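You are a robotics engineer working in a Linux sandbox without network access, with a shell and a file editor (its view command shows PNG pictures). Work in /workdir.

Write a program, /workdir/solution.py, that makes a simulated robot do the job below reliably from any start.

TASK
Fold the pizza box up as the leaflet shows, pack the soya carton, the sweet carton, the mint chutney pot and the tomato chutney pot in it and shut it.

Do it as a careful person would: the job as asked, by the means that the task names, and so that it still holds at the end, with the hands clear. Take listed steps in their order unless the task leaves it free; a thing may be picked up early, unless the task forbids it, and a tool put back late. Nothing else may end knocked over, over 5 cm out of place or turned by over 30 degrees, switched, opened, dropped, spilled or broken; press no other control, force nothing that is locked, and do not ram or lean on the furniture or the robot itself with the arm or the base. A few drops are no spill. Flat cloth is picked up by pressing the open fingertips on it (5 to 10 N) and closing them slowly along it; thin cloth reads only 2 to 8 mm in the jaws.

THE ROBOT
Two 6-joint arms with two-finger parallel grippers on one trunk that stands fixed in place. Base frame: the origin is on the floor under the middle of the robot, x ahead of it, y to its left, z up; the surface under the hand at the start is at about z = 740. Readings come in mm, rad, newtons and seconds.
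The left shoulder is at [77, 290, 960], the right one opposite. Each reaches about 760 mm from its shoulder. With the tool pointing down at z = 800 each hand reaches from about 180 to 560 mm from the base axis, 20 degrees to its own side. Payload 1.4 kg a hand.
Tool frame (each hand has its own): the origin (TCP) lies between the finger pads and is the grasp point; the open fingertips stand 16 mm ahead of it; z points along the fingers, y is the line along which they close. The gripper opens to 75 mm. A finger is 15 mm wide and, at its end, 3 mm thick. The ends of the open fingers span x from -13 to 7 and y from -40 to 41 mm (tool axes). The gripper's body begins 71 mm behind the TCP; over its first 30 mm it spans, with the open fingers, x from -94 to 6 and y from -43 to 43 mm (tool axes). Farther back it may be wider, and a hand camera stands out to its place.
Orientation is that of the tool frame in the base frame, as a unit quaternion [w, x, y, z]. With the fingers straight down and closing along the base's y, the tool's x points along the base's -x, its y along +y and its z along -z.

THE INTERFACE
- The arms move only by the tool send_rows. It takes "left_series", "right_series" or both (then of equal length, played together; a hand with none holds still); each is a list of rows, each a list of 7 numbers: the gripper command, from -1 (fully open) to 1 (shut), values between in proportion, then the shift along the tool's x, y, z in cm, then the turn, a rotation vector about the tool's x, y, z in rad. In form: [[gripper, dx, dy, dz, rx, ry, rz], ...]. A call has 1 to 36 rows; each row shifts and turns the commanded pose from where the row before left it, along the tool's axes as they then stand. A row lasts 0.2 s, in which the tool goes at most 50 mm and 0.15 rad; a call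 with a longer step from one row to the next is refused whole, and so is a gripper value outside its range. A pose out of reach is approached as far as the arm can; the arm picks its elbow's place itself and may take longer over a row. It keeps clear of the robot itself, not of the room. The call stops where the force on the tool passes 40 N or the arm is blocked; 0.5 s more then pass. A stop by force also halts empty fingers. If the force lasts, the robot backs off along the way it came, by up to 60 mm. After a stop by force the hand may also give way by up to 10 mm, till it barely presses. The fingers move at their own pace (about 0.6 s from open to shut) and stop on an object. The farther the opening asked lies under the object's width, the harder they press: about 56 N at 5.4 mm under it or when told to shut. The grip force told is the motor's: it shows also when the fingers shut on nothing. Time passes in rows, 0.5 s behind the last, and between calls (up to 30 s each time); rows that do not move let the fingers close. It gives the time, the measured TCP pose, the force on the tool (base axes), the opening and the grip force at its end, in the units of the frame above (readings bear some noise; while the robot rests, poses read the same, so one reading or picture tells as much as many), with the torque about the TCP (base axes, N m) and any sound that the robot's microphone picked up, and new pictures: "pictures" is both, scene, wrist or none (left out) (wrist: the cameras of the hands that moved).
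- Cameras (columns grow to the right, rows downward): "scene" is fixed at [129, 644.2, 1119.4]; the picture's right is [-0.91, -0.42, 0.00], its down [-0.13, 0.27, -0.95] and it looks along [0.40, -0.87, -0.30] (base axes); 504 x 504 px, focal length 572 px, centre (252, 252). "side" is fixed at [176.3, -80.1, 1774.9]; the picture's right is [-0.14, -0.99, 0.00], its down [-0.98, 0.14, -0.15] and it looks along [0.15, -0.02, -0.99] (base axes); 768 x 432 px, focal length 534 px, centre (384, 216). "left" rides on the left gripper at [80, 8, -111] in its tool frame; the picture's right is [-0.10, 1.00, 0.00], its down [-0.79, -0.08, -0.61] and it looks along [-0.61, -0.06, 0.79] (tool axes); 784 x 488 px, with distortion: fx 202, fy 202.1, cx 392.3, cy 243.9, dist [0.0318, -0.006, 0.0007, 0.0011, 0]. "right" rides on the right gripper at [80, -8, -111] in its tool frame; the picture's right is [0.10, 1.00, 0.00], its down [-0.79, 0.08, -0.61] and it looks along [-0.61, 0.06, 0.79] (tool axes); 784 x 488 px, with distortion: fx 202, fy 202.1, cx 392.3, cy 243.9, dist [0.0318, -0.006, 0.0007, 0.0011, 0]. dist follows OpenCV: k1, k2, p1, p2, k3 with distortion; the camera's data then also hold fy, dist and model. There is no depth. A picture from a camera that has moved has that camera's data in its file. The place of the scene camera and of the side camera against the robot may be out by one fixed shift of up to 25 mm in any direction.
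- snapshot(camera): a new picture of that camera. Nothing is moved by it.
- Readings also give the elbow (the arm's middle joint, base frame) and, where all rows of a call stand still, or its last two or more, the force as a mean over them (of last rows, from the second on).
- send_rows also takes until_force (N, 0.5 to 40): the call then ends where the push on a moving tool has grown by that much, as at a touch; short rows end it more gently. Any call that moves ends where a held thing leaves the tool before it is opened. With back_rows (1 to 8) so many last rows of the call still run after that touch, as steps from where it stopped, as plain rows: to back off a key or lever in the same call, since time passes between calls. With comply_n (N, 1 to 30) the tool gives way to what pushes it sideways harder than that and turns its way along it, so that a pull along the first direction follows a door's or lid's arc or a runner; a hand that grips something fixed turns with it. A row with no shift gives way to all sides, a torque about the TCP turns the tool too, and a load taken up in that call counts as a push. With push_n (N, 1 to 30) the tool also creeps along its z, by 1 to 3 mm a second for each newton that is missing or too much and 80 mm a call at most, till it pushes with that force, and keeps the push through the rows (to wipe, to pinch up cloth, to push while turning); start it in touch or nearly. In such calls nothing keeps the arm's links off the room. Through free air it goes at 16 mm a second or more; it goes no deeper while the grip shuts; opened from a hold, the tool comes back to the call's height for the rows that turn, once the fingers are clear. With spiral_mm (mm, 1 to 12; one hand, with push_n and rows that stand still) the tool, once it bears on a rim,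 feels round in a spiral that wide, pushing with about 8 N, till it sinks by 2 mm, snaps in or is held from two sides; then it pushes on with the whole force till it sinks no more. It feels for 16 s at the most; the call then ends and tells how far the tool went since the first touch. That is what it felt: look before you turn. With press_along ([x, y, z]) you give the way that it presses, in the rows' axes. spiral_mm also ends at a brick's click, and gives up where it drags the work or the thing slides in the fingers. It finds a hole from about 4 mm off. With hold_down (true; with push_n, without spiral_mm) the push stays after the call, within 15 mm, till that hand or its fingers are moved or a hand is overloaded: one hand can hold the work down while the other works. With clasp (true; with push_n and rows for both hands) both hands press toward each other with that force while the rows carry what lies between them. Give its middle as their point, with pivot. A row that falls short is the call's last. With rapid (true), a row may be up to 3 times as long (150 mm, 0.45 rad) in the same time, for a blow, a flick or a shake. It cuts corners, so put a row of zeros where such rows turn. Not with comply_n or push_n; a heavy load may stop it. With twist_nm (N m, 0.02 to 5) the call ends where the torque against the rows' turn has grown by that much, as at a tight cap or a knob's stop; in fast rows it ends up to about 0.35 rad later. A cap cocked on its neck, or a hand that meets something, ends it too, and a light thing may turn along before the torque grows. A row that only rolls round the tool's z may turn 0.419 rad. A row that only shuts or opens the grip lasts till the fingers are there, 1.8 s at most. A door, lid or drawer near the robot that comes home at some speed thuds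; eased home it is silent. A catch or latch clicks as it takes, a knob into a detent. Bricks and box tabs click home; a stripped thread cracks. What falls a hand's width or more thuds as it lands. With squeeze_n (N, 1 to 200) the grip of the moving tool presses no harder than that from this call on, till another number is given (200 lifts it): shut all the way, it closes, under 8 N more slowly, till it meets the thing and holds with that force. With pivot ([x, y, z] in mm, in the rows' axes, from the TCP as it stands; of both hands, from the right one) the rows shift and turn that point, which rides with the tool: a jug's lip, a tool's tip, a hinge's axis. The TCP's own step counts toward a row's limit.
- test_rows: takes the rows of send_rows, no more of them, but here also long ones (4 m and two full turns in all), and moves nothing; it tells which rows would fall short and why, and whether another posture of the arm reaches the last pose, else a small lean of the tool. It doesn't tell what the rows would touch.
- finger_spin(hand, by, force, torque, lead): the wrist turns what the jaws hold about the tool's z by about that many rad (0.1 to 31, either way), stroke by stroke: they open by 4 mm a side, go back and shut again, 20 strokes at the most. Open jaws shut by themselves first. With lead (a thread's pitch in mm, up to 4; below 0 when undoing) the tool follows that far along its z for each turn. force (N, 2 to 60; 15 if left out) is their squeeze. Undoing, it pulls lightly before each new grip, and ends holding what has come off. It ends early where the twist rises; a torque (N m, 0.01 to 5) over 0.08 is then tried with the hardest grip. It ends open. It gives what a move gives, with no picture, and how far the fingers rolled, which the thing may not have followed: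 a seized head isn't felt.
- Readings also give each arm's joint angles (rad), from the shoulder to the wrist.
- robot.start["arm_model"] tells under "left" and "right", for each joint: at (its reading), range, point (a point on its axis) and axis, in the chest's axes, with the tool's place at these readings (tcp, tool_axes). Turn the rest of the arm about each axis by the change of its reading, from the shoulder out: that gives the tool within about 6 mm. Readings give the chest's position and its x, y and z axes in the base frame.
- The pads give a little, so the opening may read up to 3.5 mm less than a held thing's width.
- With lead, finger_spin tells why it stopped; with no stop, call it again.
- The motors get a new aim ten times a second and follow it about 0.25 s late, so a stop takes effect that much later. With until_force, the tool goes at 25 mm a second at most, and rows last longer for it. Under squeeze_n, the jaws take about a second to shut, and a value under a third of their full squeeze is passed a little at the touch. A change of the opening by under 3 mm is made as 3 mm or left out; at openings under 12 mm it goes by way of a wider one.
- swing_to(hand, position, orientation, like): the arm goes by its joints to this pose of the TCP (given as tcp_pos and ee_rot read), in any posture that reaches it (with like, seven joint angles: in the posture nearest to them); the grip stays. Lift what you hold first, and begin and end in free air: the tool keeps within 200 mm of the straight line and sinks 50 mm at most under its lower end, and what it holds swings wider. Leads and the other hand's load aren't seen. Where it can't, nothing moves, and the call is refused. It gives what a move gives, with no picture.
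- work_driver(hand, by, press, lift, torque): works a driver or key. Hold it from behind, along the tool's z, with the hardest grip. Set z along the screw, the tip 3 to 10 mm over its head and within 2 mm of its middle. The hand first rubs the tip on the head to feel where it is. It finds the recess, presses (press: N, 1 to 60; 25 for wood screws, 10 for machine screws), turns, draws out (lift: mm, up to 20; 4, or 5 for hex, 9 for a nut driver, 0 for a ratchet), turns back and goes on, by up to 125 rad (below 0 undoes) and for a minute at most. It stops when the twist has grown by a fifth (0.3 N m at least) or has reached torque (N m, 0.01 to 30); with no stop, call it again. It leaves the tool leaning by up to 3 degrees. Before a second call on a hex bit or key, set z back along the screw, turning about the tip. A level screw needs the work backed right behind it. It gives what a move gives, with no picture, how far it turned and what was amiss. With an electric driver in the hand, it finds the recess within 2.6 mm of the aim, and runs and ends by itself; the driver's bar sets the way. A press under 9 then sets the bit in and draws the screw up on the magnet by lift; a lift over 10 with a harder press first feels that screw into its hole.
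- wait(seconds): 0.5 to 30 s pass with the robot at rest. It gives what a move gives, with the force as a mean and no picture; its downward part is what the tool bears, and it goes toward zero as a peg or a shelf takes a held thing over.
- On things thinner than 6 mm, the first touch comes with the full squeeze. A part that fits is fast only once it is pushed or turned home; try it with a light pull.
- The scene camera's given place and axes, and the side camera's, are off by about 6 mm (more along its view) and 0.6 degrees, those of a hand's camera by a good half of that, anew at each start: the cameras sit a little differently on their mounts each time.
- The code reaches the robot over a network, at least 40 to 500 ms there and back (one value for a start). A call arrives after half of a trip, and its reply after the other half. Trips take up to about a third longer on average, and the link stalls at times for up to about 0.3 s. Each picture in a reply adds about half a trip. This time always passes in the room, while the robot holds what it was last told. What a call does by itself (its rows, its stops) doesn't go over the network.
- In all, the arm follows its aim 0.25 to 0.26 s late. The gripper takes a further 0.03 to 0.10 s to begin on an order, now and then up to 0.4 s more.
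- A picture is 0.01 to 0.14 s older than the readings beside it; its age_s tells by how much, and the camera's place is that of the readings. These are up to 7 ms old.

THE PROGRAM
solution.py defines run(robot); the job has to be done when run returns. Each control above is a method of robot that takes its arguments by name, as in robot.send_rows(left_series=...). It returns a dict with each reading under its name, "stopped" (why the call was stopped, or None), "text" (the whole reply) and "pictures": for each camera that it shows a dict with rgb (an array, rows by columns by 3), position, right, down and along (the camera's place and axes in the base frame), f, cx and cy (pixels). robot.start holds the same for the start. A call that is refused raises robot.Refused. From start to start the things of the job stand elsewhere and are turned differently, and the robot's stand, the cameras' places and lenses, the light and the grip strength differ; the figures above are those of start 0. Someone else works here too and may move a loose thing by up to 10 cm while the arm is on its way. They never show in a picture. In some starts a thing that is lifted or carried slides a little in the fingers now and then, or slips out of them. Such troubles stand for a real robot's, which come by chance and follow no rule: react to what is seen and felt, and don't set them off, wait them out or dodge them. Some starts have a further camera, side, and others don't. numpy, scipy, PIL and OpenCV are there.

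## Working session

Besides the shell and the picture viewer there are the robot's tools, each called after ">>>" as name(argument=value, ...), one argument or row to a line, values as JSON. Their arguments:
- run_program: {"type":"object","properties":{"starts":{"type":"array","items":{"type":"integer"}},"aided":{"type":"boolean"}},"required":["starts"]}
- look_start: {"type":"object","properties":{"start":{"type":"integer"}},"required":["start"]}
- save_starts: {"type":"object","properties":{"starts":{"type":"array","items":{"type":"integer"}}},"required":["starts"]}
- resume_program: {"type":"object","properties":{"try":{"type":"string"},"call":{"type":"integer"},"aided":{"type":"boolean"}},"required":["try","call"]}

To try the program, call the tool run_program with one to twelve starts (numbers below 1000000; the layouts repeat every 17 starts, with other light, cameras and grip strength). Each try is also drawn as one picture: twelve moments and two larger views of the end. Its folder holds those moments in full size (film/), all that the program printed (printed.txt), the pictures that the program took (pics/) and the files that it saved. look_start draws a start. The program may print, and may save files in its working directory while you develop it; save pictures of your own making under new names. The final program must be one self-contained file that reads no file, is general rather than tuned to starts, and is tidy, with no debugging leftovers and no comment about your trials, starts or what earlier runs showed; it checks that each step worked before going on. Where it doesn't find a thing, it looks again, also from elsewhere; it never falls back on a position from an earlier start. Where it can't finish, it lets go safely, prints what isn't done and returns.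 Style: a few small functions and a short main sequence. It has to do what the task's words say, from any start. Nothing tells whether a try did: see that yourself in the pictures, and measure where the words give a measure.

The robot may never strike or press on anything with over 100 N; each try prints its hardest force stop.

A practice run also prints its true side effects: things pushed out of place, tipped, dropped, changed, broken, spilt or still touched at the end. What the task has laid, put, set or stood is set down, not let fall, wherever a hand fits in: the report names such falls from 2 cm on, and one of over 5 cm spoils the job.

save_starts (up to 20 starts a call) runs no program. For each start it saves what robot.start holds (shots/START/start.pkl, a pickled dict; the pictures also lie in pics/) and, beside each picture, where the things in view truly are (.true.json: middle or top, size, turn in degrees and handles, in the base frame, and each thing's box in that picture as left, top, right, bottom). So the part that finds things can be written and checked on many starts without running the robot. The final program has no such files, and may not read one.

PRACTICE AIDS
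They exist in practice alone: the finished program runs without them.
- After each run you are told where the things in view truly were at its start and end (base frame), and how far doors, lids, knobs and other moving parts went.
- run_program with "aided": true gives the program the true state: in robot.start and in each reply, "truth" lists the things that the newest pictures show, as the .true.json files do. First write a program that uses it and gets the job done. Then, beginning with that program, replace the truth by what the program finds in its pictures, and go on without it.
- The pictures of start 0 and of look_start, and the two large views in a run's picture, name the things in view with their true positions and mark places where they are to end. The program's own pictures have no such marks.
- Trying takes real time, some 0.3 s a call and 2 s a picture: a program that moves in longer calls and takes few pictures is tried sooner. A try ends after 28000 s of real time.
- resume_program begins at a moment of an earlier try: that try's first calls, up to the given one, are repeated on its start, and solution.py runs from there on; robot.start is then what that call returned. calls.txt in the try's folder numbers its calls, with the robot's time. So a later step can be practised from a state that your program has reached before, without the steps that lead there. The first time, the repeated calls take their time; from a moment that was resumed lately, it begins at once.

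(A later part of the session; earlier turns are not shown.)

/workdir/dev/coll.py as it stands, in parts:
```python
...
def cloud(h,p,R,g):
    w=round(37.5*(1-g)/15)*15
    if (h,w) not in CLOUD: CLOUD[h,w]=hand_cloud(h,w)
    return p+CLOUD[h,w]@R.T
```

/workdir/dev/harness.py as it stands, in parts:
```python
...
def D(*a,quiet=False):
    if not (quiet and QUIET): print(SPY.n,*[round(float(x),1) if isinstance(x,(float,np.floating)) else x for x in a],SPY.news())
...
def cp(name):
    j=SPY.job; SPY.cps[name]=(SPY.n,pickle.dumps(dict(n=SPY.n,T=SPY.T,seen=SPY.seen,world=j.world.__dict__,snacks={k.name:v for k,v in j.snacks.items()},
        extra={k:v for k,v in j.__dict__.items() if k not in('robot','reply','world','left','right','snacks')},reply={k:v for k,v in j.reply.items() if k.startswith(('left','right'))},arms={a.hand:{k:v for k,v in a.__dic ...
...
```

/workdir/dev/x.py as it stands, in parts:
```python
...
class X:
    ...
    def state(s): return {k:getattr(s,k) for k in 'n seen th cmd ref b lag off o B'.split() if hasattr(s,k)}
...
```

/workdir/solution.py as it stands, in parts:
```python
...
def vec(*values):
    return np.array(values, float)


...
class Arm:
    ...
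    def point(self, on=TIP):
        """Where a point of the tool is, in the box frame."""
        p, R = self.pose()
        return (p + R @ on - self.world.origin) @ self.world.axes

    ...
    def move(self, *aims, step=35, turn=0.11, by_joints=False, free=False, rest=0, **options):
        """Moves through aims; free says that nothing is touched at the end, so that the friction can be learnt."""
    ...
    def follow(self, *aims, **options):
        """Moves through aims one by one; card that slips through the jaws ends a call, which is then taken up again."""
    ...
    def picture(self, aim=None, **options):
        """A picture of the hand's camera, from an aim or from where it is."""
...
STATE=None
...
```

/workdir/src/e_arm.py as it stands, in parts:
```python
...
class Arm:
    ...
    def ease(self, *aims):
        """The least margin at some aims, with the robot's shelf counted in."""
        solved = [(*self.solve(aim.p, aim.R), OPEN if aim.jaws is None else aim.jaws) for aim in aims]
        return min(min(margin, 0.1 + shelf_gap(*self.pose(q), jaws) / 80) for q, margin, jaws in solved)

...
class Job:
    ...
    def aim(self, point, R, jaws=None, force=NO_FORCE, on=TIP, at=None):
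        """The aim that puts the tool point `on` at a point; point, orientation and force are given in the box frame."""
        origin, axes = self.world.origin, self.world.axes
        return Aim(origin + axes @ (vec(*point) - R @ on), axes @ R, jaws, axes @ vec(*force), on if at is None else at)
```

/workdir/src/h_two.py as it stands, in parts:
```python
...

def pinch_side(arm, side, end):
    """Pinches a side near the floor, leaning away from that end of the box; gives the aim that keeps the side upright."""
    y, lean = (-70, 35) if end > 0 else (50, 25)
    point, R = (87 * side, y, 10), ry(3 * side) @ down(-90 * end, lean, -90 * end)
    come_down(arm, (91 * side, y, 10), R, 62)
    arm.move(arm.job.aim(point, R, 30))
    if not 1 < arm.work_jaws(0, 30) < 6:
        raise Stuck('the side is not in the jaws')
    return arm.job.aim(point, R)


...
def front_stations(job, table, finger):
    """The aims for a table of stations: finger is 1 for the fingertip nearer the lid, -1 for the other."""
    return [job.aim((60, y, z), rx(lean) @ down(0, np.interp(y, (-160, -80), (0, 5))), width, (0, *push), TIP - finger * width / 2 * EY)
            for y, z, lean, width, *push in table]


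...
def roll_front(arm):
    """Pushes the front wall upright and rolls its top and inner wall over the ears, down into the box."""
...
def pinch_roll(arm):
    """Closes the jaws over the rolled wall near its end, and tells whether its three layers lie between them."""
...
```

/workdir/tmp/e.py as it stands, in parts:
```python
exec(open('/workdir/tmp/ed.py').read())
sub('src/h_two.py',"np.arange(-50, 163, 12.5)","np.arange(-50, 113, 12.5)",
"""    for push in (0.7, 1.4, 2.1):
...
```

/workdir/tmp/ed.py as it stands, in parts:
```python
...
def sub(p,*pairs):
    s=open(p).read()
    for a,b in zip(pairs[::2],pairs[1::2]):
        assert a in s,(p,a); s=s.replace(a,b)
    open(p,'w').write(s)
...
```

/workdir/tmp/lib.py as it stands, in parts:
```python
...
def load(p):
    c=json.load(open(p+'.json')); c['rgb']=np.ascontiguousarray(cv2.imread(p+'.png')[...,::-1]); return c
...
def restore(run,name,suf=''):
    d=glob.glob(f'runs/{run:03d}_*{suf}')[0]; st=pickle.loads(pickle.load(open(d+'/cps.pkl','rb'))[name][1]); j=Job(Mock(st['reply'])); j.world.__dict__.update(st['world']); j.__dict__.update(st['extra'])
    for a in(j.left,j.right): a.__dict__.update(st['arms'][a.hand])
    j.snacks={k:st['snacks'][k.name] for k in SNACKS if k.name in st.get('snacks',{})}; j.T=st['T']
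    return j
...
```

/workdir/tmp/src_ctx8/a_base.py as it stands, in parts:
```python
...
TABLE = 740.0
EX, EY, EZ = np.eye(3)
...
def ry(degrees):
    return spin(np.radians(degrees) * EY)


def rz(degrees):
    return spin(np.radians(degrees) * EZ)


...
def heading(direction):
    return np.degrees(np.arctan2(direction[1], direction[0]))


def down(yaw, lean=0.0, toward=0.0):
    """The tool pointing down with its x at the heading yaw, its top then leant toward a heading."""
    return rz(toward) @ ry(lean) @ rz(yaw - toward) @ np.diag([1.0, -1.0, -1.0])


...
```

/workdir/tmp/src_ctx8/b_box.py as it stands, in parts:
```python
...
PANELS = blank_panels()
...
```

```bash
cd /workdir && cat src/i_items.py src/j_pack.py dev/harness.py dev/all.py dev/x1.py dev/coll.py; cat sm lg
```

```text
# ---------------------------------------------------------------- finding the snacks

BOARD = 8.0                 # the thickness of the board on which the snacks are served


class Snack(NamedTuple):
    """A carton has a white label in a coloured border, a pot a coloured disc in a white rim; label holds their half sizes."""
    name: str
    size: tuple
    label: tuple
    hues: tuple
    place: tuple            # x, y and the heading of the hand in the box frame

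    @property
    def round(self):
        return self.size[0] == self.size[1]

    def outline(self, grow=0.0):
        a, b = vec(*self.label) + grow
        if self.round:
            return a * vec(*[(c, s, 0) for s, c in map(sincos, range(0, 360, 9))])
        corners = vec((a, b, 0), (-a, b, 0), (-a, -b, 0), (a, -b, 0))
        return np.vstack([np.linspace(p, q, 10, endpoint=False) for p, q in zip(corners, np.roll(corners, -1, 0))])


SNACKS = (Snack('soya carton', (100, 52, 32), (44.5, 20.5), (40, 67), (-43, 25, -90)),
          Snack('sweet carton', (72, 42, 24), (31.8, 16.8), (68, 95), (32, 46, 0)),
          Snack('mint chutney pot', (46, 46, 30), (20, 20), (105, 155), (3, -45, -80)),
          Snack('tomato chutney pot', (46, 46, 30), (20, 20), (-5, 32), (45, -9, -110)))


def colour_share(colours, hues):
    """How fully, from 0 to 1, colours are of a hue."""
    red, green, blue = np.moveaxis(np.log(colours + 4), -1, 0)
    chroma = red - green - 0.05 + 1j * (green - blue - 0.08)
    hue = np.degrees(np.angle(chroma))
    return (((hue > hues[0]) & (hue < hues[1])) * np.clip(2 * np.abs(chroma) - 0.5, 0, 1)).astype(np.float32)


def spot(snack, picture, camera, around, radius):
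    """The middle of a snack's top and its heading, near a point that lies at the top's height; None if it isn't there."""
    step, half = 1.5, 38
    grid = table_grid(-radius - 60, radius + 60, -radius - 60, radius + 60, step, 0) + around
    share, best = colour_share(colours_at(picture, project(picture, camera, grid)), snack.hues), (0,)
    for yaw in [0] if snack.round else range(0, 180, 5):
        label, top = (cv2.fillPoly(np.zeros((2 * half + 1,) * 2, np.float32),
                                   [np.round(((snack.outline(grow) @ rz(-yaw))[:, :2] / step + half) * 16).astype(np.int32)], 1, shift=4)
                      for grow in (-0.7, 3.3))
        pattern = ((top - label) / (top - label).sum() - label / label.sum()) * (-1 if snack.round else 1)
        _, score, _, (column, row) = cv2.minMaxLoc(cv2.matchTemplate(share, pattern, cv2.TM_CCORR))
        best = max(best, (score, *grid[row + half, column + half], yaw))
    SCORE[0] = best[0]  #dev
    return vec(*best[1:]) if best[0] > 0.25 else None


def fit_top(snack, picture, camera, found):
    """Refines what spot found on the label's edge, whose size also tells the height."""
    def cost(change):
        middle = found[:3] + vec(*change[:2], 0) + change[2] * (found[:3] - camera[0]) / (found[2] - camera[0][2])
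        rings = vec(snack.outline(1.6), snack.outline(-1.6)) @ rz(-found[3] - change[3]) + middle
        outside, inside = colours_at(picture, project(picture, camera, rings))[..., 2].mean(1)
        return (inside - outside if snack.round else outside - inside), vec(*middle, found[3] + change[3])

    simplex = np.vstack([np.zeros(4), np.diag([1.0, 1.0, 4.0, 2.0])])
    return cost(minimize(lambda change: cost(change)[0], np.zeros(4), method='Nelder-Mead',
                         options=dict(initial_simplex=simplex, xatol=0.05, fatol=0.02)).x)[1]


SCORE = [0]  #dev


# ---------------------------------------------------------------- packing

SNACK_VIEWS = [((350, 170, 950), (170, 12, 170)), ((430, 120, 900), (110, 20, 130)), ((420, 330, 930), (215, 15, 200)),
               ((270, 230, 920), (165, 0, 0)), ((360, -10, 900), (150, 20, 130))]
SQUEEZE = 10.0


def search_snacks(arm, snacks):
    """Looks over the table till all these snacks have been seen, and notes where they are."""
    missing = list(snacks)
    for point, way in SNACK_VIEWS:
        picture = arm.picture(tip_at(point, down(*way), OPEN))
        for snack in list(missing):
            found = spot(snack, picture, arm.world.camera(picture), vec(400, 170, TABLE + BOARD + snack.size[2]), 360)
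            D('search', snack.name[:5], found, '%.2f' % SCORE[0], quiet=True)  #dev
            if found is not None:
                arm.job.snacks[snack] = found
                missing.remove(snack)
        if not missing:
            return
    raise Stuck(f'the {missing[0].name} was not found')


def measure(arm, snack, picture, around, radius):
    """The middle of a snack's top and its heading in a near picture, or None."""
    camera = arm.world.camera(picture)
    found = spot(snack, picture, camera, around[:3], radius)
    found = found if found is None else fit_top(snack, picture, camera, found)
    D('measure', snack.name[:5], found, '%.2f' % SCORE[0], true_item(snack))  #dev
    return found


def holding(snack, top, yaw, lean, jaws=None):
    """The aim of a hand at this heading and lean that has the middle of a snack's top at a point."""
    return tip_at(top[:3] - 18 * EZ, down(yaw, lean, yaw), jaws)


def berth(world, snack):
    """Where the middle of a snack's top is to lie in the box, and the heading of the hand that sets it down."""
    x, y, yaw = snack.place
    return world.origin + world.axes @ vec(x, y, 2 * HALF_CARD + snack.size[2]), world.state[2] + yaw


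def choose_hold(arm, snack):
    """The heading and lean of the hand with which it best reaches both a snack and its berth."""
    top, (goal, goal_yaw) = arm.job.snacks[snack], berth(arm.world, snack)

    def merit(hold):
        aims = holding(snack, top, *hold), holding(snack, goal, goal_yaw, hold[1])
        there, here = (arm.ease(aim, aim.shifted(65 * EZ)) for aim in aims)
        return min(there, here, 0.2) + 0.01 * there - 0.001 * abs(hold[1] - 18)

    yaws = np.arange(0, 360, 30) if snack.round else top[3] + vec(0, 180)
    return max(((yaw, lean) for yaw in yaws for lean in range(6, 35, 4)), key=merit)


def approach(arm, snack):
    """Brings the open hand over a snack, wherever that now lies, and tells the hold to take it with."""
    snacks = arm.job.snacks
    for _ in range(5):
        yaw, lean = choose_hold(arm, snack)
        picture = arm.picture(holding(snack, snacks[snack], yaw, lean, OPEN).shifted(60 * EZ), height=TABLE + 110, squeeze_n=200)
        before, found = snacks[snack], measure(arm, snack, picture, snacks[snack], 120)
        if found is None:
            search_snacks(arm, [snack])
            continue
        snacks[snack], turn = found, 0 if snack.round else wrap(2 * (found[3] - yaw)) / 2
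        if np.linalg.norm(found[:2] - before[:2]) < 18 and abs(turn) < 12:
            return yaw + turn, lean
    raise Stuck(f'the {snack.name} was not found')


def pick(arm, snack, yaw, lean):
    """Takes a snack and lifts it over the height of the walls; tells whether it is in the jaws."""
    top, width = arm.job.snacks[snack].copy(), snack.size[1]
    top[2] = np.clip(top[2] - snack.size[2], TABLE + 2, TABLE + BOARD) + snack.size[2]
    aim = holding(snack, top, yaw, lean, width + 22)
    arm.move(aim.shifted(28 * EZ), step=15, free=True)
    arm.settle(aim.shifted(28 * EZ), 2)
    arm.move(aim, step=12, free=True)
    arm.settle(aim, 1.5)
    if abs(arm.work_jaws(0, SQUEEZE) - width + 2) < 7:
        D('grasp', arm.width, arm.grip)  #dev
        arm.move(aim.shifted(58 * EZ), step=15, free=True)
    return abs(arm.width - width + 2) < 7


def put(arm, snack, lean):
    """Carries a snack over its berth, sees how it sits in the jaws, and sets it down there."""
    world = arm.world
    goal, yaw = berth(world, snack)
    picture = arm.picture(holding(snack, goal, yaw, lean).shifted(64 * EZ), height=0, step=25)
    p, R = arm.pose()
    held = p + R @ TIP + 18 * EZ
    found = measure(arm, snack, picture, held, 25)
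    slid = NO_FORCE if found is None else np.clip(found[:3] - held, (-20, -20, -8), (20, 20, 3))
    world.loosen(4, 1.5)
    if not world.see(picture, 25):
        look(arm)
    D('over', sum(world.support.values()), world.state[:3], 'slid', slid, arm.width)  #dev
    aim = holding(snack, *berth(world, snack), lean).shifted(-slid)
    for height, tolerance in ((60, 2), (36, 1.5), (0, 2)):
        arm.move(aim.shifted(height * EZ), step=12, free=height > 0)
        arm.settle(aim.shifted(height * EZ), tolerance)
    D('down', arm.pose()[0] - aim.p)  #dev
    if arm.pose()[0][2] - aim.p[2] > 12:
        raise Stuck(f'the {snack.name} does not go into the box')
    arm.work_jaws(snack.size[1] + 7)
    arm.move(Aim(*arm.pose()).shifted(60 * EZ), step=12, free=True)
    arm.job.snacks[snack] = vec(*goal, yaw)


def is_packed(arm, snack, picture):
    """Whether a picture shows a snack standing on the box's floor, clear of where the wings and the flap come down."""
    world = arm.world
    found = measure(arm, snack, picture, berth(world, snack)[0], 60)
    if found is None:
        return False
    arm.job.snacks[snack] = found
    x, y, z = ((snack.outline(4) @ rz(-found[3]) + found[:3] - world.origin) @ world.axes).T
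    return np.abs(x).max() < 78 and y.min() > -75 and y.max() < 88 and z[0] < snack.size[2] + 18


def pack_snack(arm, snack):
    for _ in range(5):
        try:
            yaw, lean = approach(arm, snack)
            if pick(arm, snack, yaw, lean):
                put(arm, snack, lean)
            else:
                arm.withdraw(min(OPEN, arm.width + 25), TABLE + 100)
        except Stopped:
            if arm.grip > 2 and arm.width > snack.size[1] - 9:
                raise
            arm.withdraw(OPEN, TABLE + 100)
        if is_packed(arm, snack, look(arm)):
            return
    raise Stuck(f'the {snack.name} could not be packed')
import pickle
np.set_printoptions(precision=1, suppress=True, linewidth=170)
AB={'right side':'side+','left side':'side-','right front ear':'fe+','left front ear':'fe-','right back ear':'be+','left back ear':'be-','front wall':'front','wall top':'top','inner wall':'inner','back wall':'back','right lid wing':'w+','left lid wing':'w-','lid flap':'flap'}
def who():
    import sys; f=sys._getframe(); o=[]
    while f: o.append(f.f_code.co_name); f=f.f_back
    return [n for n in o if n not in('who','note','f','call','move','follow')][:3]
class Spy:
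    def __init__(s,robot): s.r=robot; s.start=robot.start; s.Refused=robot.Refused; s.n=0; s.T={}; s.seen={}; s.near=99; s.cps={}; s.log=[]; s.job=None; s.note({k:v for k,v in robot.start.items() if 'hand' not in k})
    def note(s,r):
        for t in r.get('truth') or []: s.T[t['name'].replace('pizza box ','')]=t
        s.log.append(dict(n=s.n,cmd=s.job and {a.hand:(a.command,a.force,a.at,a.slack[0]) for a in(s.job.left,s.job.right)},box=s.job and s.job.world.state[:3].copy(),fn=who(),r={k:v for k,v in r.items() if k not in('pictures','text','arm_model')}))
        for k,v in r.items():
            if not (k.startswith(('left_','right_','chest','stop')) or 'allow a turn' in k or k in('t','text','truth','pictures','arm_model','taken')): print('  ##',s.n,k,':',str(v)[:160])
        if r.get('stopped'): print('  ## stopped',s.n,r['stopped'][11:90])
    def __getattr__(s,name):
        def f(**k):
            r=getattr(s.r,name)(**k); s.n+=1; s.note(r); return r
        return f
    def news(s):
        o=''
        for n,t in s.T.items():
            if 'now' in t and abs(s.seen.get(n,0)-t['now'])>=.8: s.seen[n]=t['now']; o+=f" {AB.get(n,n)}={t['now']:.0f}"
        b=s.T.get('pizza box')
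        if b:
            v=np.r_[b['centre'][:2],b['centre'][2]-741,b['yaw']%360,b['tilt']]
            if abs(v-s.seen.get('box',0)).max()>1.3: s.seen['box']=v; o+=' box(%s)'%','.join('%.0f'%a for a in v)
        if s.near<20: o+=f' near{s.near:.0f}'
        s.near=99; return o
SPY=None
def D(*a,quiet=False):
    if not (quiet and QUIET): print(SPY.n,*[round(float(x),1) if isinstance(x,(float,np.floating)) else x for x in a],SPY.news())
QUIET=True
def check_hands(arm,q):
    o=arm.job.left if arm.hand=='right' else arm.job.right; a,b=arm.pose(q),o.pose(o.meant)
    if np.linalg.norm(a[0]-b[0])<330:
        d=cKDTree(cloud(o.hand,*b,1-o.jaws/37.5)).query(cloud(arm.hand,*a,1-arm.jaws/37.5),distance_upper_bound=60)[0].min(); SPY.near=min(SPY.near,d)
        if d<5: print(f'  ## hands {d:.0f}',arm.hand,a[0])
def cp(name):
    j=SPY.job; SPY.cps[name]=(SPY.n,pickle.dumps(dict(n=SPY.n,T=SPY.T,seen=SPY.seen,world=j.world.__dict__,snacks={k.name:v for k,v in j.snacks.items()},
        extra={k:v for k,v in j.__dict__.items() if k not in('robot','reply','world','left','right','snacks')},reply={k:v for k,v in j.reply.items() if k.startswith(('left','right'))},arms={a.hand:{k:v for k,v in a.__dict__.items() if k not in('job','world','home')} for a in(j.left,j.right)})))
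def truepose(arm):
    W=arm.world; pic=arm.picture(); g=W.camera_at_box(pic,W.state)
    ch,_,sup=match_box(pic,g,np.diag(vec(8,8,8,.04,.04,.04)**2),W.angles,W.doubts,W.card_limit(pic)); pc,C=nudged(g,ch)
    m,M=nudged(pic['mount'],W.state[SLOTS[arm.hand]][-6:]); R=C@M.T; return pc-R@m,R,sum(sup.values())
def peek(cam='side'):
    SPY.snapshot(camera=cam); D('peek')
def run(robot):
    global SPY
    SPY=Spy(robot); st=STATE and pickle.loads(STATE)
    if st: SPY.start={**st['reply'],**robot.start}
    j=SPY.job=Job(SPY)
    if st:
        SPY.n=st['n']; SPY.T={**st['T'],**SPY.T}; SPY.seen=st['seen']; j.world.__dict__.update(st['world']); j.__dict__.update(st['extra'])
        j.snacks={k:st['snacks'][k.name] for k in SNACKS if k.name in st.get('snacks',{})}
        for a in(j.left,j.right): a.__dict__.update(st['arms'][a.hand])
    try: experiment(j)
    except Exception:
        import traceback,sys; e=sys.exc_info(); print('EXC',repr(e[1])[:150],[f'{f.name}:{f.lineno}' for f in traceback.extract_tb(e[2])][1:])
    try: D('end t=%.0f'%j.reply.get('t',0)); cp('end'); pickle.dump(SPY.cps,open('cps.pkl','wb')); pickle.dump(SPY.log,open('log.pkl','wb'))
    except Exception as e: print('TAIL',repr(e)[:200])
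    print('\n'*3000+' '*3000)
NEW=set()

def true_item(snack):
    t=SPY.T.get(snack.name)
    return '' if not t else 'T(%.0f,%.0f,%.0f,%.0f t%.0f)'%(*t['centre'][:2],t['foot_top_z'][1],t['yaw']%180,t['tilt'])
LAST=99
def experiment(j):
    for i,(what,step) in enumerate(STEPS):
        if i<getattr(j,'done',0) or i>LAST: continue
        persist(j,step); j.done=i+1; D('=== %d'%i,what,'t=%.0f'%j.reply['t']); cp('s%d'%i)
def experiment(j):
    a=j.left; R=down(-80,47,-70); Y=100
    come_down(a,(0,Y,12),R,0)
    for f in(0,6,9,12,15,18,21,12,0):
        rows=a.plan(j.aim((0,Y,2.5),R,force=-f*EZ),4,.11,False); r=j.call('send_rows',left_series=rows)
        p,Rr=reading(r,'left'); D(f,a.force[2],a.point(),'F',vec(*r['left_force']),'off',np.linalg.norm(a.command[0]-p),np.degrees(np.linalg.norm(rotvec_of(Rr.T@a.command[1]))))
    rows=a.plan(j.aim((0,Y,40),R),10,.11,False); r=j.call('send_rows',left_series=rows); D('up',a.point())
from scipy.spatial import cKDTree
def hand_cloud(h,w):
    P=[]
    for H in np.arange(0,81,5.):
        x0=-5-H if H<=53 else max(-99,-58-(H-53)*2.3); t=3+min(H,62)*.31
        for x in np.linspace(x0,7,int((7-x0)/6)+2):
            tt=3+(t-3)*np.clip((x-x0)/25+H/100,0,1)
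            for s in(1,-1): P+=[(x,s*w/2,16-H),(x,s*(w/2+tt),16-H)]
    for x in np.linspace(-94,6,13):
        for y in np.linspace(-45,45,12): P+=[(x,y,-71),(x,y,-101)]
    for z in np.arange(-100,-215,-8):
        for a in np.arange(0,6.28,.3): r=30 if z>-140 else 40; P.append((-44+r*np.cos(a),r*np.sin(a),z))
    for x in np.arange(-10,80,6): P.append((x,8*SIDE[h],-122))
    for d in np.random.default_rng(0).normal(size=(40,3)): P.append([88,8*SIDE[h],-118]+15*d/np.linalg.norm(d))
    return np.array(P)
CLOUD={}
def cloud(h,p,R,g):
    w=round(37.5*(1-g)/15)*15
    if (h,w) not in CLOUD: CLOUD[h,w]=hand_cloud(h,w)
    return p+CLOUD[h,w]@R.T
#!/bin/bash
# sm run [from-step-marker] : compact output
cd /workdir; for d in runs/$(printf %03d $1)_*${S}; do echo; echo "${d#runs/}"; grep -v '^\s*$' $d/printed.txt | { if [ -n "$2" ]; then sed -n "/=== $2/,\$p"; else cat; fi; } | { if [ -n "$3" ]; then sed "/=== $3/q"; else cat; fi; } | grep -vE "${X:-shove}" | sed -E 's/ look [0-9]+ \[[^]]*\]/ L/; s/=== ([0-9]).* t=/==\1 t/; s/box\(([0-9]+),(-?[0-9]+),[01],([0-9]+),0\)/@\1,\2,\3/; s/([0-9])\.[0-9]?([] ])/\1\2/g; s/ +/ /g; s/\[ /[/g; s/ \]/]/g; s/ $//; s/side/s/g; s/front ear/fe/g; s/back ear/be/g' | cut -c1-${W:-110} | tr '\n' '|'; done; echo
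#!/usr/bin/env python3
# lg run start from to hand creases...
exec(open('/workdir/tmp/lib.py').read())
run,st,a,b=map(int,sys.argv[1:5]); h={'r':'right','l':'left'}[sys.argv[5]]; want=sys.argv[6:]
AB={'right side':'side+','left side':'side-','right front ear':'fe+','left front ear':'fe-','right back ear':'be+','left back ear':'be-','front wall':'front','wall top':'top','inner wall':'inner','back wall':'back','right lid wing':'w+','left lid wing':'w-','lid flap':'flap'}
d=f'runs/{run:03d}_start{st}'; L=pickle.load(open(d+'/log.pkl','rb')); j=restore(run,'end',f'start{st}'); W=j.world; T={}; prev=None; OFF=vec(*eval(os.environ.get('OFF','0,0,0')))
for e in L:
    r=e['r']
    for t in r.get('truth') or []: n=t['name'].replace('pizza box ',''); T[AB.get(n,n)]=t
    if e['n']<=a and prev and prev['fn'][-1]=='look' and e['fn'][-1]!='look': B=T['pizza box']; OFF=e['box']-vec(*B['centre'][:2],B['yaw']%360)
    prev=e
    if a<=e['n']<=b and h+'_tcp_pos' in r and (os.environ.get('ALL') or e['fn'][0] not in('settle','travel')):
        arm=getattr(j,h); j.reply=r; cmd,arm.force,arm.at,sl=e['cmd'][h]; arm.slack[0]=sl; p,R=arm.pose(); w=r[h+'_gripper_width']; B=T['pizza box']; A=rz(B['yaw']+OFF[2]); o=vec(*B['centre'][:2],740)+vec(*OFF[:2],0)
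        f=lambda v:','.join('%.0f'%x for x in v).replace('-0','0')
        tips=' '.join(f(t) for t in sorted(((p+R@(TIP+k*w/2*EY)-o)@A for k in (-1,1)),key=lambda t:np.hypot(t[0],t[1]))) if os.environ.get('TWO') else f((p+R@TIP-o)@A)
        print(e['n'],e['fn'][e['fn'][0] in('stand','travel','bear_down')][:6],tips,'L',f(np.degrees(np.arcsin(-(A.T@R)[:2,2]))),'w%.0f g%.0f'%(w,r[h+'_grip_force']),'F',f(-vec(*r[h+'_force'])@A),'B',f([*B['centre'][:2],B['yaw']%360,B['tilt']]),*['%.0f'%T[n]['now'] if n in T else '?' for n in want])
```

```bash
cd /workdir && cat tmp/lib.py tmp/dry.py tmp/dry_more.py tmp/ed.py; nproc; python3 - <<'E'
import json,glob
f=sorted(glob.glob('shots/13/pics/*side.true.json'))[0]
for t in json.load(open(f))[:6] if isinstance(json.load(open(f)),list) else list(json.load(open(f)).values())[0][:6]: print(str(t)[:420])
E
ls -ld --time-style=full-iso runs/07* | awk '{print $7,$9}' | cut -c1-8,19- | tr '\n' ' '
```

```text
import glob,json,pickle,time,sys,os
os.chdir('/workdir')
for f in sorted(glob.glob('/workdir/src/[a-z]_*.py')): exec(compile(open(f).read(),f,'exec'))
np.set_printoptions(precision=1,suppress=True,linewidth=170)
def load(p):
    c=json.load(open(p+'.json')); c['rgb']=np.ascontiguousarray(cv2.imread(p+'.png')[...,::-1]); return c
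def draw(W,pic,pose=None):
    im=np.ascontiguousarray(pic['rgb'][...,::-1]); pose=pose or W.camera_at_box(pic,W.state)
    for u in project(pic,pose,silhouette(W.angles,pose[0])[2]):
        if np.isfinite(u).all(): cv2.circle(im,tuple((u*8).round().astype(int)),5,(255,0,0),-1,cv2.LINE_AA,3)
    return im
def D(*a,**k): pass
def check_hands(*a): pass
class Mock:
    def __init__(s,r): s.start=r
def restore(run,name,suf=''):
    d=glob.glob(f'runs/{run:03d}_*{suf}')[0]; st=pickle.loads(pickle.load(open(d+'/cps.pkl','rb'))[name][1]); j=Job(Mock(st['reply'])); j.world.__dict__.update(st['world']); j.__dict__.update(st['extra'])
    for a in(j.left,j.right): a.__dict__.update(st['arms'][a.hand])
    j.snacks={k:st['snacks'][k.name] for k in SNACKS if k.name in st.get('snacks',{})}; j.T=st['T']
    return j
NEW=set()
def true_item(s): return ''
exec(open('/workdir/tmp/lay.py').read().split("if __name__")[0])
import inspect,traceback
class Dry:
    Refused=KeyError
    def __init__(s,n):
        s.start=pickle.load(open(f'shots/{n}/start.pkl','rb')); s.r={k:v for k,v in s.start.items()}; s.n=0; s.t=0
    def put(s,h,p,R): s.r[h+'_tcp_pos']=list(p); s.r[h+'_ee_rot']=list(np.roll(Rotation.from_matrix(R).as_quat(),1))
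    def swing_to(s,hand,position,orientation,like): s.r[hand+'_tcp_pos']=position; s.r[hand+'_ee_rot']=orientation; return dict(s.r)
    def snapshot(s,camera): return s.r
    def wait(s,seconds): return dict(s.r)
    def send_rows(s,**k):
        s.n+=1; fr={}; f=sys._getframe()
        while f: fr[f.f_code.co_name]=f; f=f.f_back
        json.dumps(k); s.r['heard']='click' if 'press_tabs' in fr else None
        for h in SIDE:
            if h+'_series' in k:
                a=getattr(J,h); s.t+=.7+.2*len(k[h+'_series']); s.put(h,*forward(h,a.meant+FLEX*a.torques(a.meant,a.force,forward(h,a.meant)[1]@a.at))[:2]); w=(1-k[h+'_series'][-1][0])*37.5
                thing=8.6 if 'lock_front' in fr and 'carry_box' not in fr else fr['pack_snack'].f_locals['snack'].size[1]-1 if 'pack_snack' in fr else 66 if 'lift_edge' in fr else 3
                s.r[h+'_force']=list(-a.force); s.r[h+'_gripper_width']=max(w,thing); s.r[h+'_grip_force']=10*(w<thing)
        return dict(s.r)
def survey(arm,turns):
    if not arm.world.state[0]: b=T['pizza box']; arm.world.state[:3]=*b['centre'][:2],b['yaw']%360
World.search=World.read_creases=lambda *a:None
def see(s,*a):
    s.angles=np.where(s.doubts>=20,np.where(abs(s.angles-55)<1,86,s.angles),s.angles); s.doubts[:]=1; return True
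World.see=see
def spot(snack,pic,cam,around,r):
    t=T[snack.name]; return vec(*t['centre'][:2],t['foot_top_z'][1],t['yaw']%180) if r>100 else vec(*around[:3],J.world.state[2]+snack.place[2])
fit_top=lambda s,p,c,f:f
def D(tag,*a,**k):
    if tag=='shove': J.nxt=a[-1]
    if tag=='shoved': J.world.state[:3]=J.nxt
if os.path.exists('tmp/dry_more.py'): exec(open('tmp/dry_more.py').read())
for n in map(int,sys.argv[1:]):
    T=truth(n); R=Dry(n); J=Job(R)
    try:
        for what,step in STEPS: step(J); print(R.n,round(R.t),end=' | ')
    except Exception as e: print('EXC',repr(e),[f'{f.name}:{f.lineno}' for f in traceback.extract_tb(e.__traceback__)][1:])
    print(n)
exec(open('dev/coll.py').read())
NEAR={}
def check_hands(arm,q):
    o=arm.job.left if arm.hand=='right' else arm.job.right; a,b=arm.pose(q),o.pose(o.meant); f=sys._getframe(); fr={}
    while f: fr[f.f_code.co_name]=f; f=f.f_back
    key=(fr['bend'].f_locals['crease'] if 'bend' in fr else '')+' '+[n for n in fr if n not in('check_hands','plan','<listcomp>','move','follow','settle','bear_down')][0]
    d,m=NEAR.get(key,(99,9)); m=min(m,inverse(arm.hand,*arm.command)[1])
    if np.linalg.norm(a[0]-b[0])<330: d=min(d,cKDTree(cloud(o.hand,*b,1-o.jaws/37.5)).query(cloud(arm.hand,*a,1-arm.jaws/37.5),distance_upper_bound=60)[0].min())
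    NEAR[key]=d,m
import atexit; atexit.register(lambda:print(' | '.join('%s %.0f %.2f'%(k,*v) for k,v in NEAR.items() if v[0]<25 or v[1]<0.06)))
_ch=check_hands; BODY=np.array([(x,y,z) for x in np.linspace(-94,6,14) for y in np.linspace(-44,44,12) for z in (-71,-86,-101)]+[(88,0,-118)]); WALL={}
def check_hands(arm,q):
    _ch(arm,q); W=arm.world; p,R=arm.pose(q); P=(p+BODY@R.T-W.origin)@W.axes; P[-1,2]-=15
    if P[:,2].min()<75:
        f=sys._getframe(); fr={}
        while f: fr[f.f_code.co_name]=f; f=f.f_back
        key=(fr['bend'].f_locals['crease'] if 'bend' in fr else '')+' '+arm.hand[0]+[n for n in fr if n not in('check_hands','plan','<listcomp>','move','follow','settle','bear_down','come_down','travel')][0]
        E=edge_places(W.angles,np.arange(len(EDGE_POINT)),np.zeros(len(EDGE_POINT))); WALL[key]=min(WALL.get(key,99),cKDTree(E).query(P)[0].min(),P[:,2].min())
atexit.register(lambda:print('WALL',' | '.join('%s %.0f'%kv for kv in WALL.items() if kv[1]<18)))

_sg=shelf_gap; CL={}
def shelf_gap(*a):
    g=_sg(*a); f=sys._getframe(1); fr={}
    if f.f_code.co_name=='rows_to' and g<-1:
        while f: fr[f.f_code.co_name]=f; f=f.f_back
        key=(fr['bend'].f_locals['crease'] if 'bend' in fr else '')+' '+[n for n in fr if n not in('rows_to','plan','<listcomp>','move','follow','settle','bear_down','come_down','travel')][0]; CL[key]=min(CL.get(key,0),round(g))
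    return g
atexit.register(lambda:print('CLAMP',CL))
import os; os.chdir('/workdir')
def sub(p,*pairs):
    s=open(p).read()
    for a,b in zip(pairs[::2],pairs[1::2]):
        assert a in s,(p,a); s=s.replace(a,b)
    open(p,'w').write(s)
def between(p,a,b,new):
    s=open(p).read(); i=s.index(a); k=s.index(b,i) if b else len(s); open(p,'w').write(s[:i]+new+s[k:])
2
06:40:16 runs/070_start13 06:49:37 runs/071_start1 06:48:42 runs/071_start13 06:49:24 runs/071_start3 06:49:22 runs/071_start6 06:51:05 runs/072_start6 06:53:26 runs/073_start6 07:14:49 runs/074_start12 07:06:54 runs/074_start13 07:01:39 runs/074_start5 07:42:03 runs/075_start0 07:43:28 runs/075_start12 07:37:44 runs/075_start13 07:31:59 runs/075_start5 07:33:27 runs/075_start8 07:53:27 runs/076_start13 08:12:35 runs/077_start0 08:17:18 runs/077_start12 08:09:36 runs/077_start13 08:15:54 runs/077_start3 08:12:59 runs/077_start5 08:43:09 runs/078_start0 08:46:26 runs/078_start13 08:48:46 runs/078_start14 08:49:27 runs/078_start4 Traceback (most recent call last):
  File "<stdin>", line 3, in <module>
TypeError: 'float' object is not subscriptable
```

```bash
cd /workdir && cat > tmp/q.py <<'E'
exec(open('/workdir/tmp/lib.py').read())
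j=restore(77,'s3','start13')
for n in ('right side','lid flap','wall top','pizza box'): print(j.T[n])
E
python3 tmp/q.py; cat > tmp/reach2.py <<'E'
exec(open('/workdir/tmp/lib.py').read()); exec(open('dev/coll.py').read())
j=restore(77,'s3','start13'); W=j.world; W.state[3:]=0
def st(crease,ang,pitch,sense,along,r=20):
    P=PANELS[crease]; out=P.out; ax=np.abs(np.cross(out,EZ)); A=rz(heading(out)); Rf=A@ry(90-ang)@A.T
    R=Rf@down(heading(ax)+90-90*sense,pitch,heading(ax))
    return j.aim(P.at*out+along*ax+1.5*EZ+Rf@(r*EZ),R,3)
for crease,al,places in (('side-',20,[(392,-180,184),(360,-180,184)]),('side+',20,[(392,-180,184),(360,-180,184),(420,-180,184)]),('wing-',245,[(365,-100,182)]),('wing+',245,[(365,-100,182)]),('flap',0,[(365,-100,182)])):
  for pl in places:
    W.state[:3]=pl
    for h in ('right','left'):
      a=getattr(j,h)
      for sense in(1,-1):
        o=[]
        for pitch in(-60,-45,-30,-15,0,15,30,45,60):
            ok=[]
            for ang in range(50,171,5):
                s=st(crease,ang,pitch,sense,al); ok.append(a.ease(s)>.07 and cloud(h,s.p,s.R,1)[:,2].min()>TABLE+5)
            i=8
            if not ok[i]: continue
            lo=hi=i
            while lo>0 and ok[lo-1]: lo-=1
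            while hi<len(ok)-1 and ok[hi+1]: hi+=1
            if 50+5*hi>=130:o.append(f'{pitch}:{50+5*lo}-{50+5*hi}')
        if o: print(crease,pl[0],h,sense,*o)
E
python3 tmp/reach2.py
```

```text
{'name': 'pizza box right side', 'centre': [296.0, -189.0, 766.0], 'moves': 'turns', 'axis': [-0.1, 0.99, 0.0], 'pivot': [300.0, -189.0, 742.0], 'now': 81.4, 'shut_open': [90.0, 0.0]}
{'name': 'pizza box lid flap', 'centre': [421.0, -499.0, 742.0], 'handles': [[423.0, -512.0, 742.0]], 'moves': 'turns', 'axis': [-0.99, -0.14, 0.0], 'pivot': [418.0, -478.0, 741.0], 'now': 0.0, 'shut_open': [90.0, 0.0]}
{'name': 'pizza box wall top', 'centre': [373.0, -51.0, 779.0], 'moves': 'turns', 'axis': [0.99, 0.1, 0.0], 'pivot': [373.0, -53.0, 776.0], 'now': 1.3, 'shut_open': [90.0, 0.0]}
{'name': 'pizza box', 'centre': [386.0, -180.0, 742.0], 'size': [173.0, 183.0, 3.0], 'yaw': -174.0, 'tilt': 0, 'foot_top_z': [740.0, 743.0]}
side- 392 right 1 -30:85-130 -15:80-145 0:75-155 15:75-150 30:75-150 45:75-145
side- 392 right -1 -15:75-150 0:75-150 15:70-145 30:70-130
side- 360 right 1 -30:80-130 -15:75-145 0:70-150 15:70-145 30:70-145 45:65-145
side- 360 right -1 -15:70-150 0:70-145 15:65-145 30:65-130
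side- 360 left -1 -45:85-145
side+ 392 right 1 -15:50-130 0:50-130 15:60-135 30:65-135 45:60-135
side+ 392 right -1 -15:75-130 0:65-135 15:60-135 30:50-130
side+ 392 left -1 -45:50-140
side+ 360 right 1 -30:50-130 -15:55-135 0:55-135 15:70-140 30:70-140 45:65-140
side+ 360 right -1 -15:85-135 0:70-140 15:70-140 30:60-130
side+ 360 left -1 -45:65-145
side+ 420 right 1 15:55-130 30:60-130 45:50-130
side+ 420 right -1 0:55-130 15:55-130 30:50-130
side+ 420 left -1 -45:50-130
wing- 365 right 1 -30:65-130 -15:65-145 0:70-145 15:70-145 30:75-150
wing- 365 right -1 -45:70-145 -30:70-145 -15:70-145 0:70-150 15:70-145 30:75-130
wing+ 365 right 1 -30:50-130 -15:65-140 0:70-135 15:65-135
wing+ 365 right -1 -45:60-135 -30:70-135 -15:70-135 0:60-135 15:55-135 30:50-130
flap 365 right 1 -30:90-130 -15:60-145 0:50-155 15:50-150 30:50-150 45:50-140
```

```bash
cd /workdir && cp -r src tmp/src_ctx9 && cat > mk <<'E'
#!/usr/bin/env python3
# mk exp [run:checkpoint:start ...]
import sys,pickle,glob,os
os.chdir('/workdir'); st=[]
for a in sys.argv[2:]:
    run,name,start=(a.split(':')+[''])[:3]
    d=glob.glob(f'runs/{int(run):03d}_start'+(start or '*'))[0]; n,s=pickle.load(open(d+'/cps.pkl','rb'))[name]; print(d[5:],n); st.append(s)
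src=''.join(open(f).read() for f in sorted(glob.glob('src/[a-z]_*.py')))
open('solution.py','w').write(src+f'\nSTATE={st!r}\n'+''.join(open(f'dev/{n}.py').read() for n in ['coll','harness',sys.argv[1]]))
compile(open('solution.py').read(),'solution.py','exec')
E
python3 - <<'E'
exec(open('/workdir/tmp/ed.py').read())
sub('dev/harness.py',"st=STATE and pickle.loads(STATE)","st=STATE and min(map(pickle.loads,STATE),key=lambda s:sum(np.abs(vec(*s['reply'][k])-robot.start.get(k,0)).sum() for k in('left_tcp_pos','right_tcp_pos')))")
sub('src/h_two.py',"def pinch_side(arm, side, end):","def pinch_side(arm, side, end, angle=87):","ry(3 * side) @ down(-90 * end","ry((90 - angle) * side) @ down(-90 * end")
E
cat > dev/x1.py <<'E'
def experiment(j):
    hold=pinch_side(j.right,1,-1,91); j.right.move(hold._replace(force=-20*EZ)); D('held',j.right.point()); cp('held')
    for k in range(2):
        try: roll_front(j.left); break
        except Stuck as e:
            D('stuck',j.left.point(j.left.at)); j.left.picture()
            j.left.follow(*front_stations(j,vec((-70,82,22,60,0,0),(-125,85,26,30,0,0),(-170,110,26,0,0,0)),1),step=12)
    else: return
    D('pinched',pinch_roll(j.left))
E
./mk x1 77:s3:13 77:s3:5
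```

```text
077_start13 281
077_start5 397
```

>>> resume_program(
  try="077_start13",
  call=281,
  aided=true,
)

```text
start 13: the program ran to its end; ended at 665 s after 23 calls; force stops 0; side effects: snack box front is still touched; snack box inner is still touched; snack box right side is still touched; picture: runs/079_start13/film.png
truly, at the start (base frame, mm): pizza box middle [392.0, -180.0, 741.0], turned -172.0 degrees; soya carton middle [381.0, 186.0, 764.0], turned -101.0 degrees; pizza box inside top [393.0, -182.0, 743.0], turned -172.0 degrees; sweet carton middle [459.0, 171.0, 760.0], turned -101.0 degrees; mint chutney pot middle [231.0, 216.0, 763.0], turned -101.0 degrees; tomato chutney pot middle [305.0, 201.0, 763.0], turned -101.0 degrees; snack board middle [344.0, 194.0, 744.0], turned -101.0 degrees; pizza box right front ear middle [266.0, -79.0, 741.0], turned to -0.0 degrees (shut 90.0, open 0.0); pizza box right side middle [282.0, -195.0, 741.0], turned to 0.0 degrees (shut 90.0, open 0.0); pizza box inner wall middle [369.0, -9.0, 741.0], turned to 0.0 degrees (shut 90.0, open 0.0); pizza box front wall middle [376.0, -64.0, 741.0], turned to -0.0 degrees (shut 90.0, open 0.0); pizza box wall top middle [373.0, -36.0, 741.0], turned to -0.0 degrees (shut 90.0, open 0.0); pizza box right back ear middle [298.0, -310.0, 741.0], turned to 0.0 degrees (shut 90.0, open 0.0); pizza box left front ear middle [487.0, -48.0, 741.0], turned to -0.0 degrees (shut 90.0, open 0.0); pizza box back wall middle [408.0, -296.0, 741.0], turned to -0.0 degrees (shut 90.0, open 0.0); pizza box left side middle [503.0, -165.0, 741.0], turned to 0.0 degrees (shut 90.0, open 0.0)
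truly, at the end (base frame, mm): pizza box middle [384.0, -180.0, 742.0], turned -174.0 degrees; soya carton middle [381.0, 186.0, 764.0], turned -101.0 degrees; pizza box inside top [384.0, -182.0, 744.0], turned -174.0 degrees; sweet carton middle [459.0, 171.0, 760.0], turned -101.0 degrees; mint chutney pot middle [231.0, 216.0, 763.0], turned -101.0 degrees; tomato chutney pot middle [305.0, 201.0, 763.0], turned -101.0 degrees; pizza box right front ear middle [318.0, -98.0, 766.0], turned to 89.9 degrees (shut 90.0, open 0.0); pizza box right back ear middle [335.0, -276.0, 766.0], turned to 86.0 degrees (shut 90.0, open 0.0); pizza box right side middle [298.0, -189.0, 767.0], turned to 91.1 degrees (shut 90.0, open 0.0); pizza box inner wall middle [375.0, -95.0, 770.0], turned to 109.2 degrees (shut 90.0, open 0.0); pizza box front wall middle [375.0, -89.0, 768.0], turned to 90.4 degrees (shut 90.0, open 0.0); pizza box wall top middle [375.0, -92.0, 793.0], turned to 70.9 degrees (shut 90.0, open 0.0); pizza box back wall middle [396.0, -296.0, 742.0], turned to 0.1 degrees (shut 90.0, open 0.0); pizza box left front ear middle [432.0, -86.0, 769.0], turned to 89.9 degrees (shut 90.0, open 0.0); pizza box left back ear middle [452.0, -257.0, 769.0], turned to 98.7 degrees (shut 90.0, open 0.0); pizza box left side middle [471.0, -171.0, 768.0], turned to 88.4 degrees (shut 90.0, open 0.0)
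truly, parts that move: pizza box right front ear turns from 90 (shut) to 0 (open) degrees: -0 at the start, -12.1 to 172 on the way, 89.9 at the end; pizza box right side turns from 90 (shut) to 0 (open) degrees: 0 at the start, 0 to 140.4 on the way, 91.1 at the end; pizza box inner wall turns from 90 (shut) to 0 (open) degrees: 0 at the start, 0 to 109.2 on the way, 109.2 at the end; pizza box front wall turns from 90 (shut) to 0 (open) degrees: -0 at the start, -0 to 91.3 on the way, 90.4 at the end; pizza box wall top turns from 90 (shut) to 0 (open) degrees: -0 at the start, -0 to 92.2 on the way, 70.9 at the end; pizza box right back ear turns from 90 (shut) to 0 (open) degrees: 0 at the start, -12.1 to 161.5 on the way, 86 at the end; pizza box left front ear turns from 90 (shut) to 0 (open) degrees: -0 at the start, -8.8 to 172 on the way, 89.9 at the end; pizza box back wall turns from 90 (shut) to 0 (open) degrees: -0 at the start, -0.1 to 0.7 on the way, 0.1 at the end
```

>>> resume_program(
  try="077_start5",
  call=397,
  aided=true,
)

```text
start 5: the program ran to its end; ended at 817 s after 23 calls; force stops 0; side effects: snack box front is still touched; snack box inner is still touched; snack box right side is still touched; picture: runs/080_start5/film.png
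truly, at the start (base frame, mm): pizza box middle [357.0, -129.0, 741.0], turned 171.0 degrees; soya carton middle [404.0, 201.0, 764.0], turned -118.0 degrees; pizza box inside top [357.0, -131.0, 743.0], turned 171.0 degrees; sweet carton middle [474.0, 165.0, 760.0], turned -118.0 degrees; mint chutney pot middle [269.0, 272.0, 763.0], turned -118.0 degrees; tomato chutney pot middle [335.0, 238.0, 763.0], turned -118.0 degrees; snack board middle [371.0, 219.0, 744.0], turned -118.0 degrees; pizza box right front ear middle [265.0, 4.0, 741.0], turned to -0.0 degrees (shut 90.0, open 0.0); pizza box right side middle [247.0, -112.0, 741.0], turned to 0.0 degrees (shut 90.0, open 0.0); pizza box front wall middle [375.0, -14.0, 741.0], turned to -0.0 degrees (shut 90.0, open 0.0); pizza box wall top middle [379.0, 14.0, 741.0], turned to -0.0 degrees (shut 90.0, open 0.0); pizza box inner wall middle [384.0, 42.0, 741.0], turned to 0.0 degrees (shut 90.0, open 0.0); pizza box right back ear middle [229.0, -227.0, 741.0], turned to 0.0 degrees (shut 90.0, open 0.0); pizza box back wall middle [339.0, -245.0, 741.0], turned to -0.0 degrees (shut 90.0, open 0.0); pizza box left front ear middle [485.0, -30.0, 741.0], turned to -0.0 degrees (shut 90.0, open 0.0); pizza box left side middle [468.0, -146.0, 741.0], turned to 0.0 degrees (shut 90.0, open 0.0)
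truly, at the end (base frame, mm): pizza box middle [392.0, -182.0, 742.0], turned -176.0 degrees; soya carton middle [404.0, 201.0, 764.0], turned -118.0 degrees; pizza box inside top [392.0, -184.0, 743.0], turned -176.0 degrees; sweet carton middle [474.0, 165.0, 760.0], turned -118.0 degrees; mint chutney pot middle [269.0, 272.0, 763.0], turned -118.0 degrees; tomato chutney pot middle [335.0, 238.0, 763.0], turned -118.0 degrees; pizza box right front ear middle [329.0, -98.0, 766.0], turned to 89.6 degrees (shut 90.0, open 0.0); pizza box right back ear middle [340.0, -275.0, 766.0], turned to 89.1 degrees (shut 90.0, open 0.0); pizza box right side middle [306.0, -188.0, 767.0], turned to 91.2 degrees (shut 90.0, open 0.0); pizza box wall top middle [386.0, -93.0, 791.0], turned to 94.3 degrees (shut 90.0, open 0.0); pizza box inner wall middle [387.0, -105.0, 768.0], turned to 66.0 degrees (shut 90.0, open 0.0); pizza box front wall middle [386.0, -90.0, 767.0], turned to 88.8 degrees (shut 90.0, open 0.0); pizza box back wall middle [399.0, -299.0, 742.0], turned to 0.0 degrees (shut 90.0, open 0.0); pizza box left front ear middle [443.0, -90.0, 767.0], turned to 89.6 degrees (shut 90.0, open 0.0); pizza box left back ear middle [456.0, -263.0, 767.0], turned to 97.5 degrees (shut 90.0, open 0.0); pizza box left side middle [478.0, -177.0, 767.0], turned to 89.7 degrees (shut 90.0, open 0.0)
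truly, parts that move: pizza box right front ear turns from 90 (shut) to 0 (open) degrees: -0 at the start, -11.1 to 166.2 on the way, 89.6 at the end; pizza box right side turns from 90 (shut) to 0 (open) degrees: 0 at the start, 0 to 140 on the way, 91.2 at the end; pizza box front wall turns from 90 (shut) to 0 (open) degrees: -0 at the start, -0 to 91.2 on the way, 88.8 at the end; pizza box wall top turns from 90 (shut) to 0 (open) degrees: -0 at the start, -0 to 98.7 on the way, 94.3 at the end; pizza box inner wall turns from 90 (shut) to 0 (open) degrees: 0 at the start, 0 to 66 on the way, 66 at the end; pizza box right back ear turns from 90 (shut) to 0 (open) degrees: 0 at the start, -11.1 to 169.2 on the way, 89.1 at the end; pizza box back wall turns from 90 (shut) to 0 (open) degrees: -0 at the start, -0.1 to 0.6 on the way, 0 at the end; pizza box left front ear turns from 90 (shut) to 0 (open) degrees: -0 at the start, -9 to 172 on the way, 89.6 at the end
```

```bash
cd /workdir; ls -ld --time-style=full-iso runs/079* runs/080* | cut -c40-; ./sm 79; ./sm 80
```

```text
3 09:10:16.423653328 +0000 runs/079_start13
3 09:27:55.259605776 +0000 runs/080_start5

079_start13
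286 held [82 49 11] s+=91 @384,-180,186|292 roll [-155 60] 0 front=53|293 roll [-126 72] 0 inner=2 front=69 top=3|294 roll [-107 76] 0 front=84|295 roll [-89 80] 0 fe+=97 inner=8 front=91 top=11|296 roll [-73 78] -1 fe+=110 inner=13 top=31|297 roll [-61 67] -3 top=55|298 roll [-58 56] -4 fe+=109 inner=32 top=58|299 roll [-62 38] -5 fe+=95 inner=62 top=63 fe-=94|300 roll [-73 18] -5 fe+=90 inner=65 front=89 top=92 fe-=90|301 roll [-77 17] -3 inner=69|302 roll [-76 17] -1 inner=66 s-=89|304 pinch [60 -92 18] 8 27 inner=109 front=90 top=71 s-=88|304 pinched True|304 end t=665|

080_start5
402 held [86 49 9] s+=91 @392,-182,184|408 roll [-155 56] 0 front=48|409 roll [-129 66] 0 front=64 top=2|410 roll [-108 74] 0 front=77 inner=2|411 roll [-86 78] 0 fe+=90 front=90 top=8 inner=6|412 roll [-73 77] -1 fe+=104 top=23 inner=12|413 roll [-60 67] -3 fe+=108 top=50 inner=13|414 roll [-56 59] -4 top=62 inner=19 fe-=99|415 roll [-59 39] -5 fe+=94 top=98 inner=23 fe-=94|416 roll [-64 30] -5 fe+=93 top=99 inner=43 fe-=93|417 roll [-70 24] -3 fe+=92 inner=58 fe-=92|418 roll [-69 24] -1 fe+=90 front=89 top=97 inner=56 fe-=90 s-=91|420 pinch [62 -81 23] 18 29 top=94 inner=66 s-=90|420 pinched False|420 end t=817|
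```

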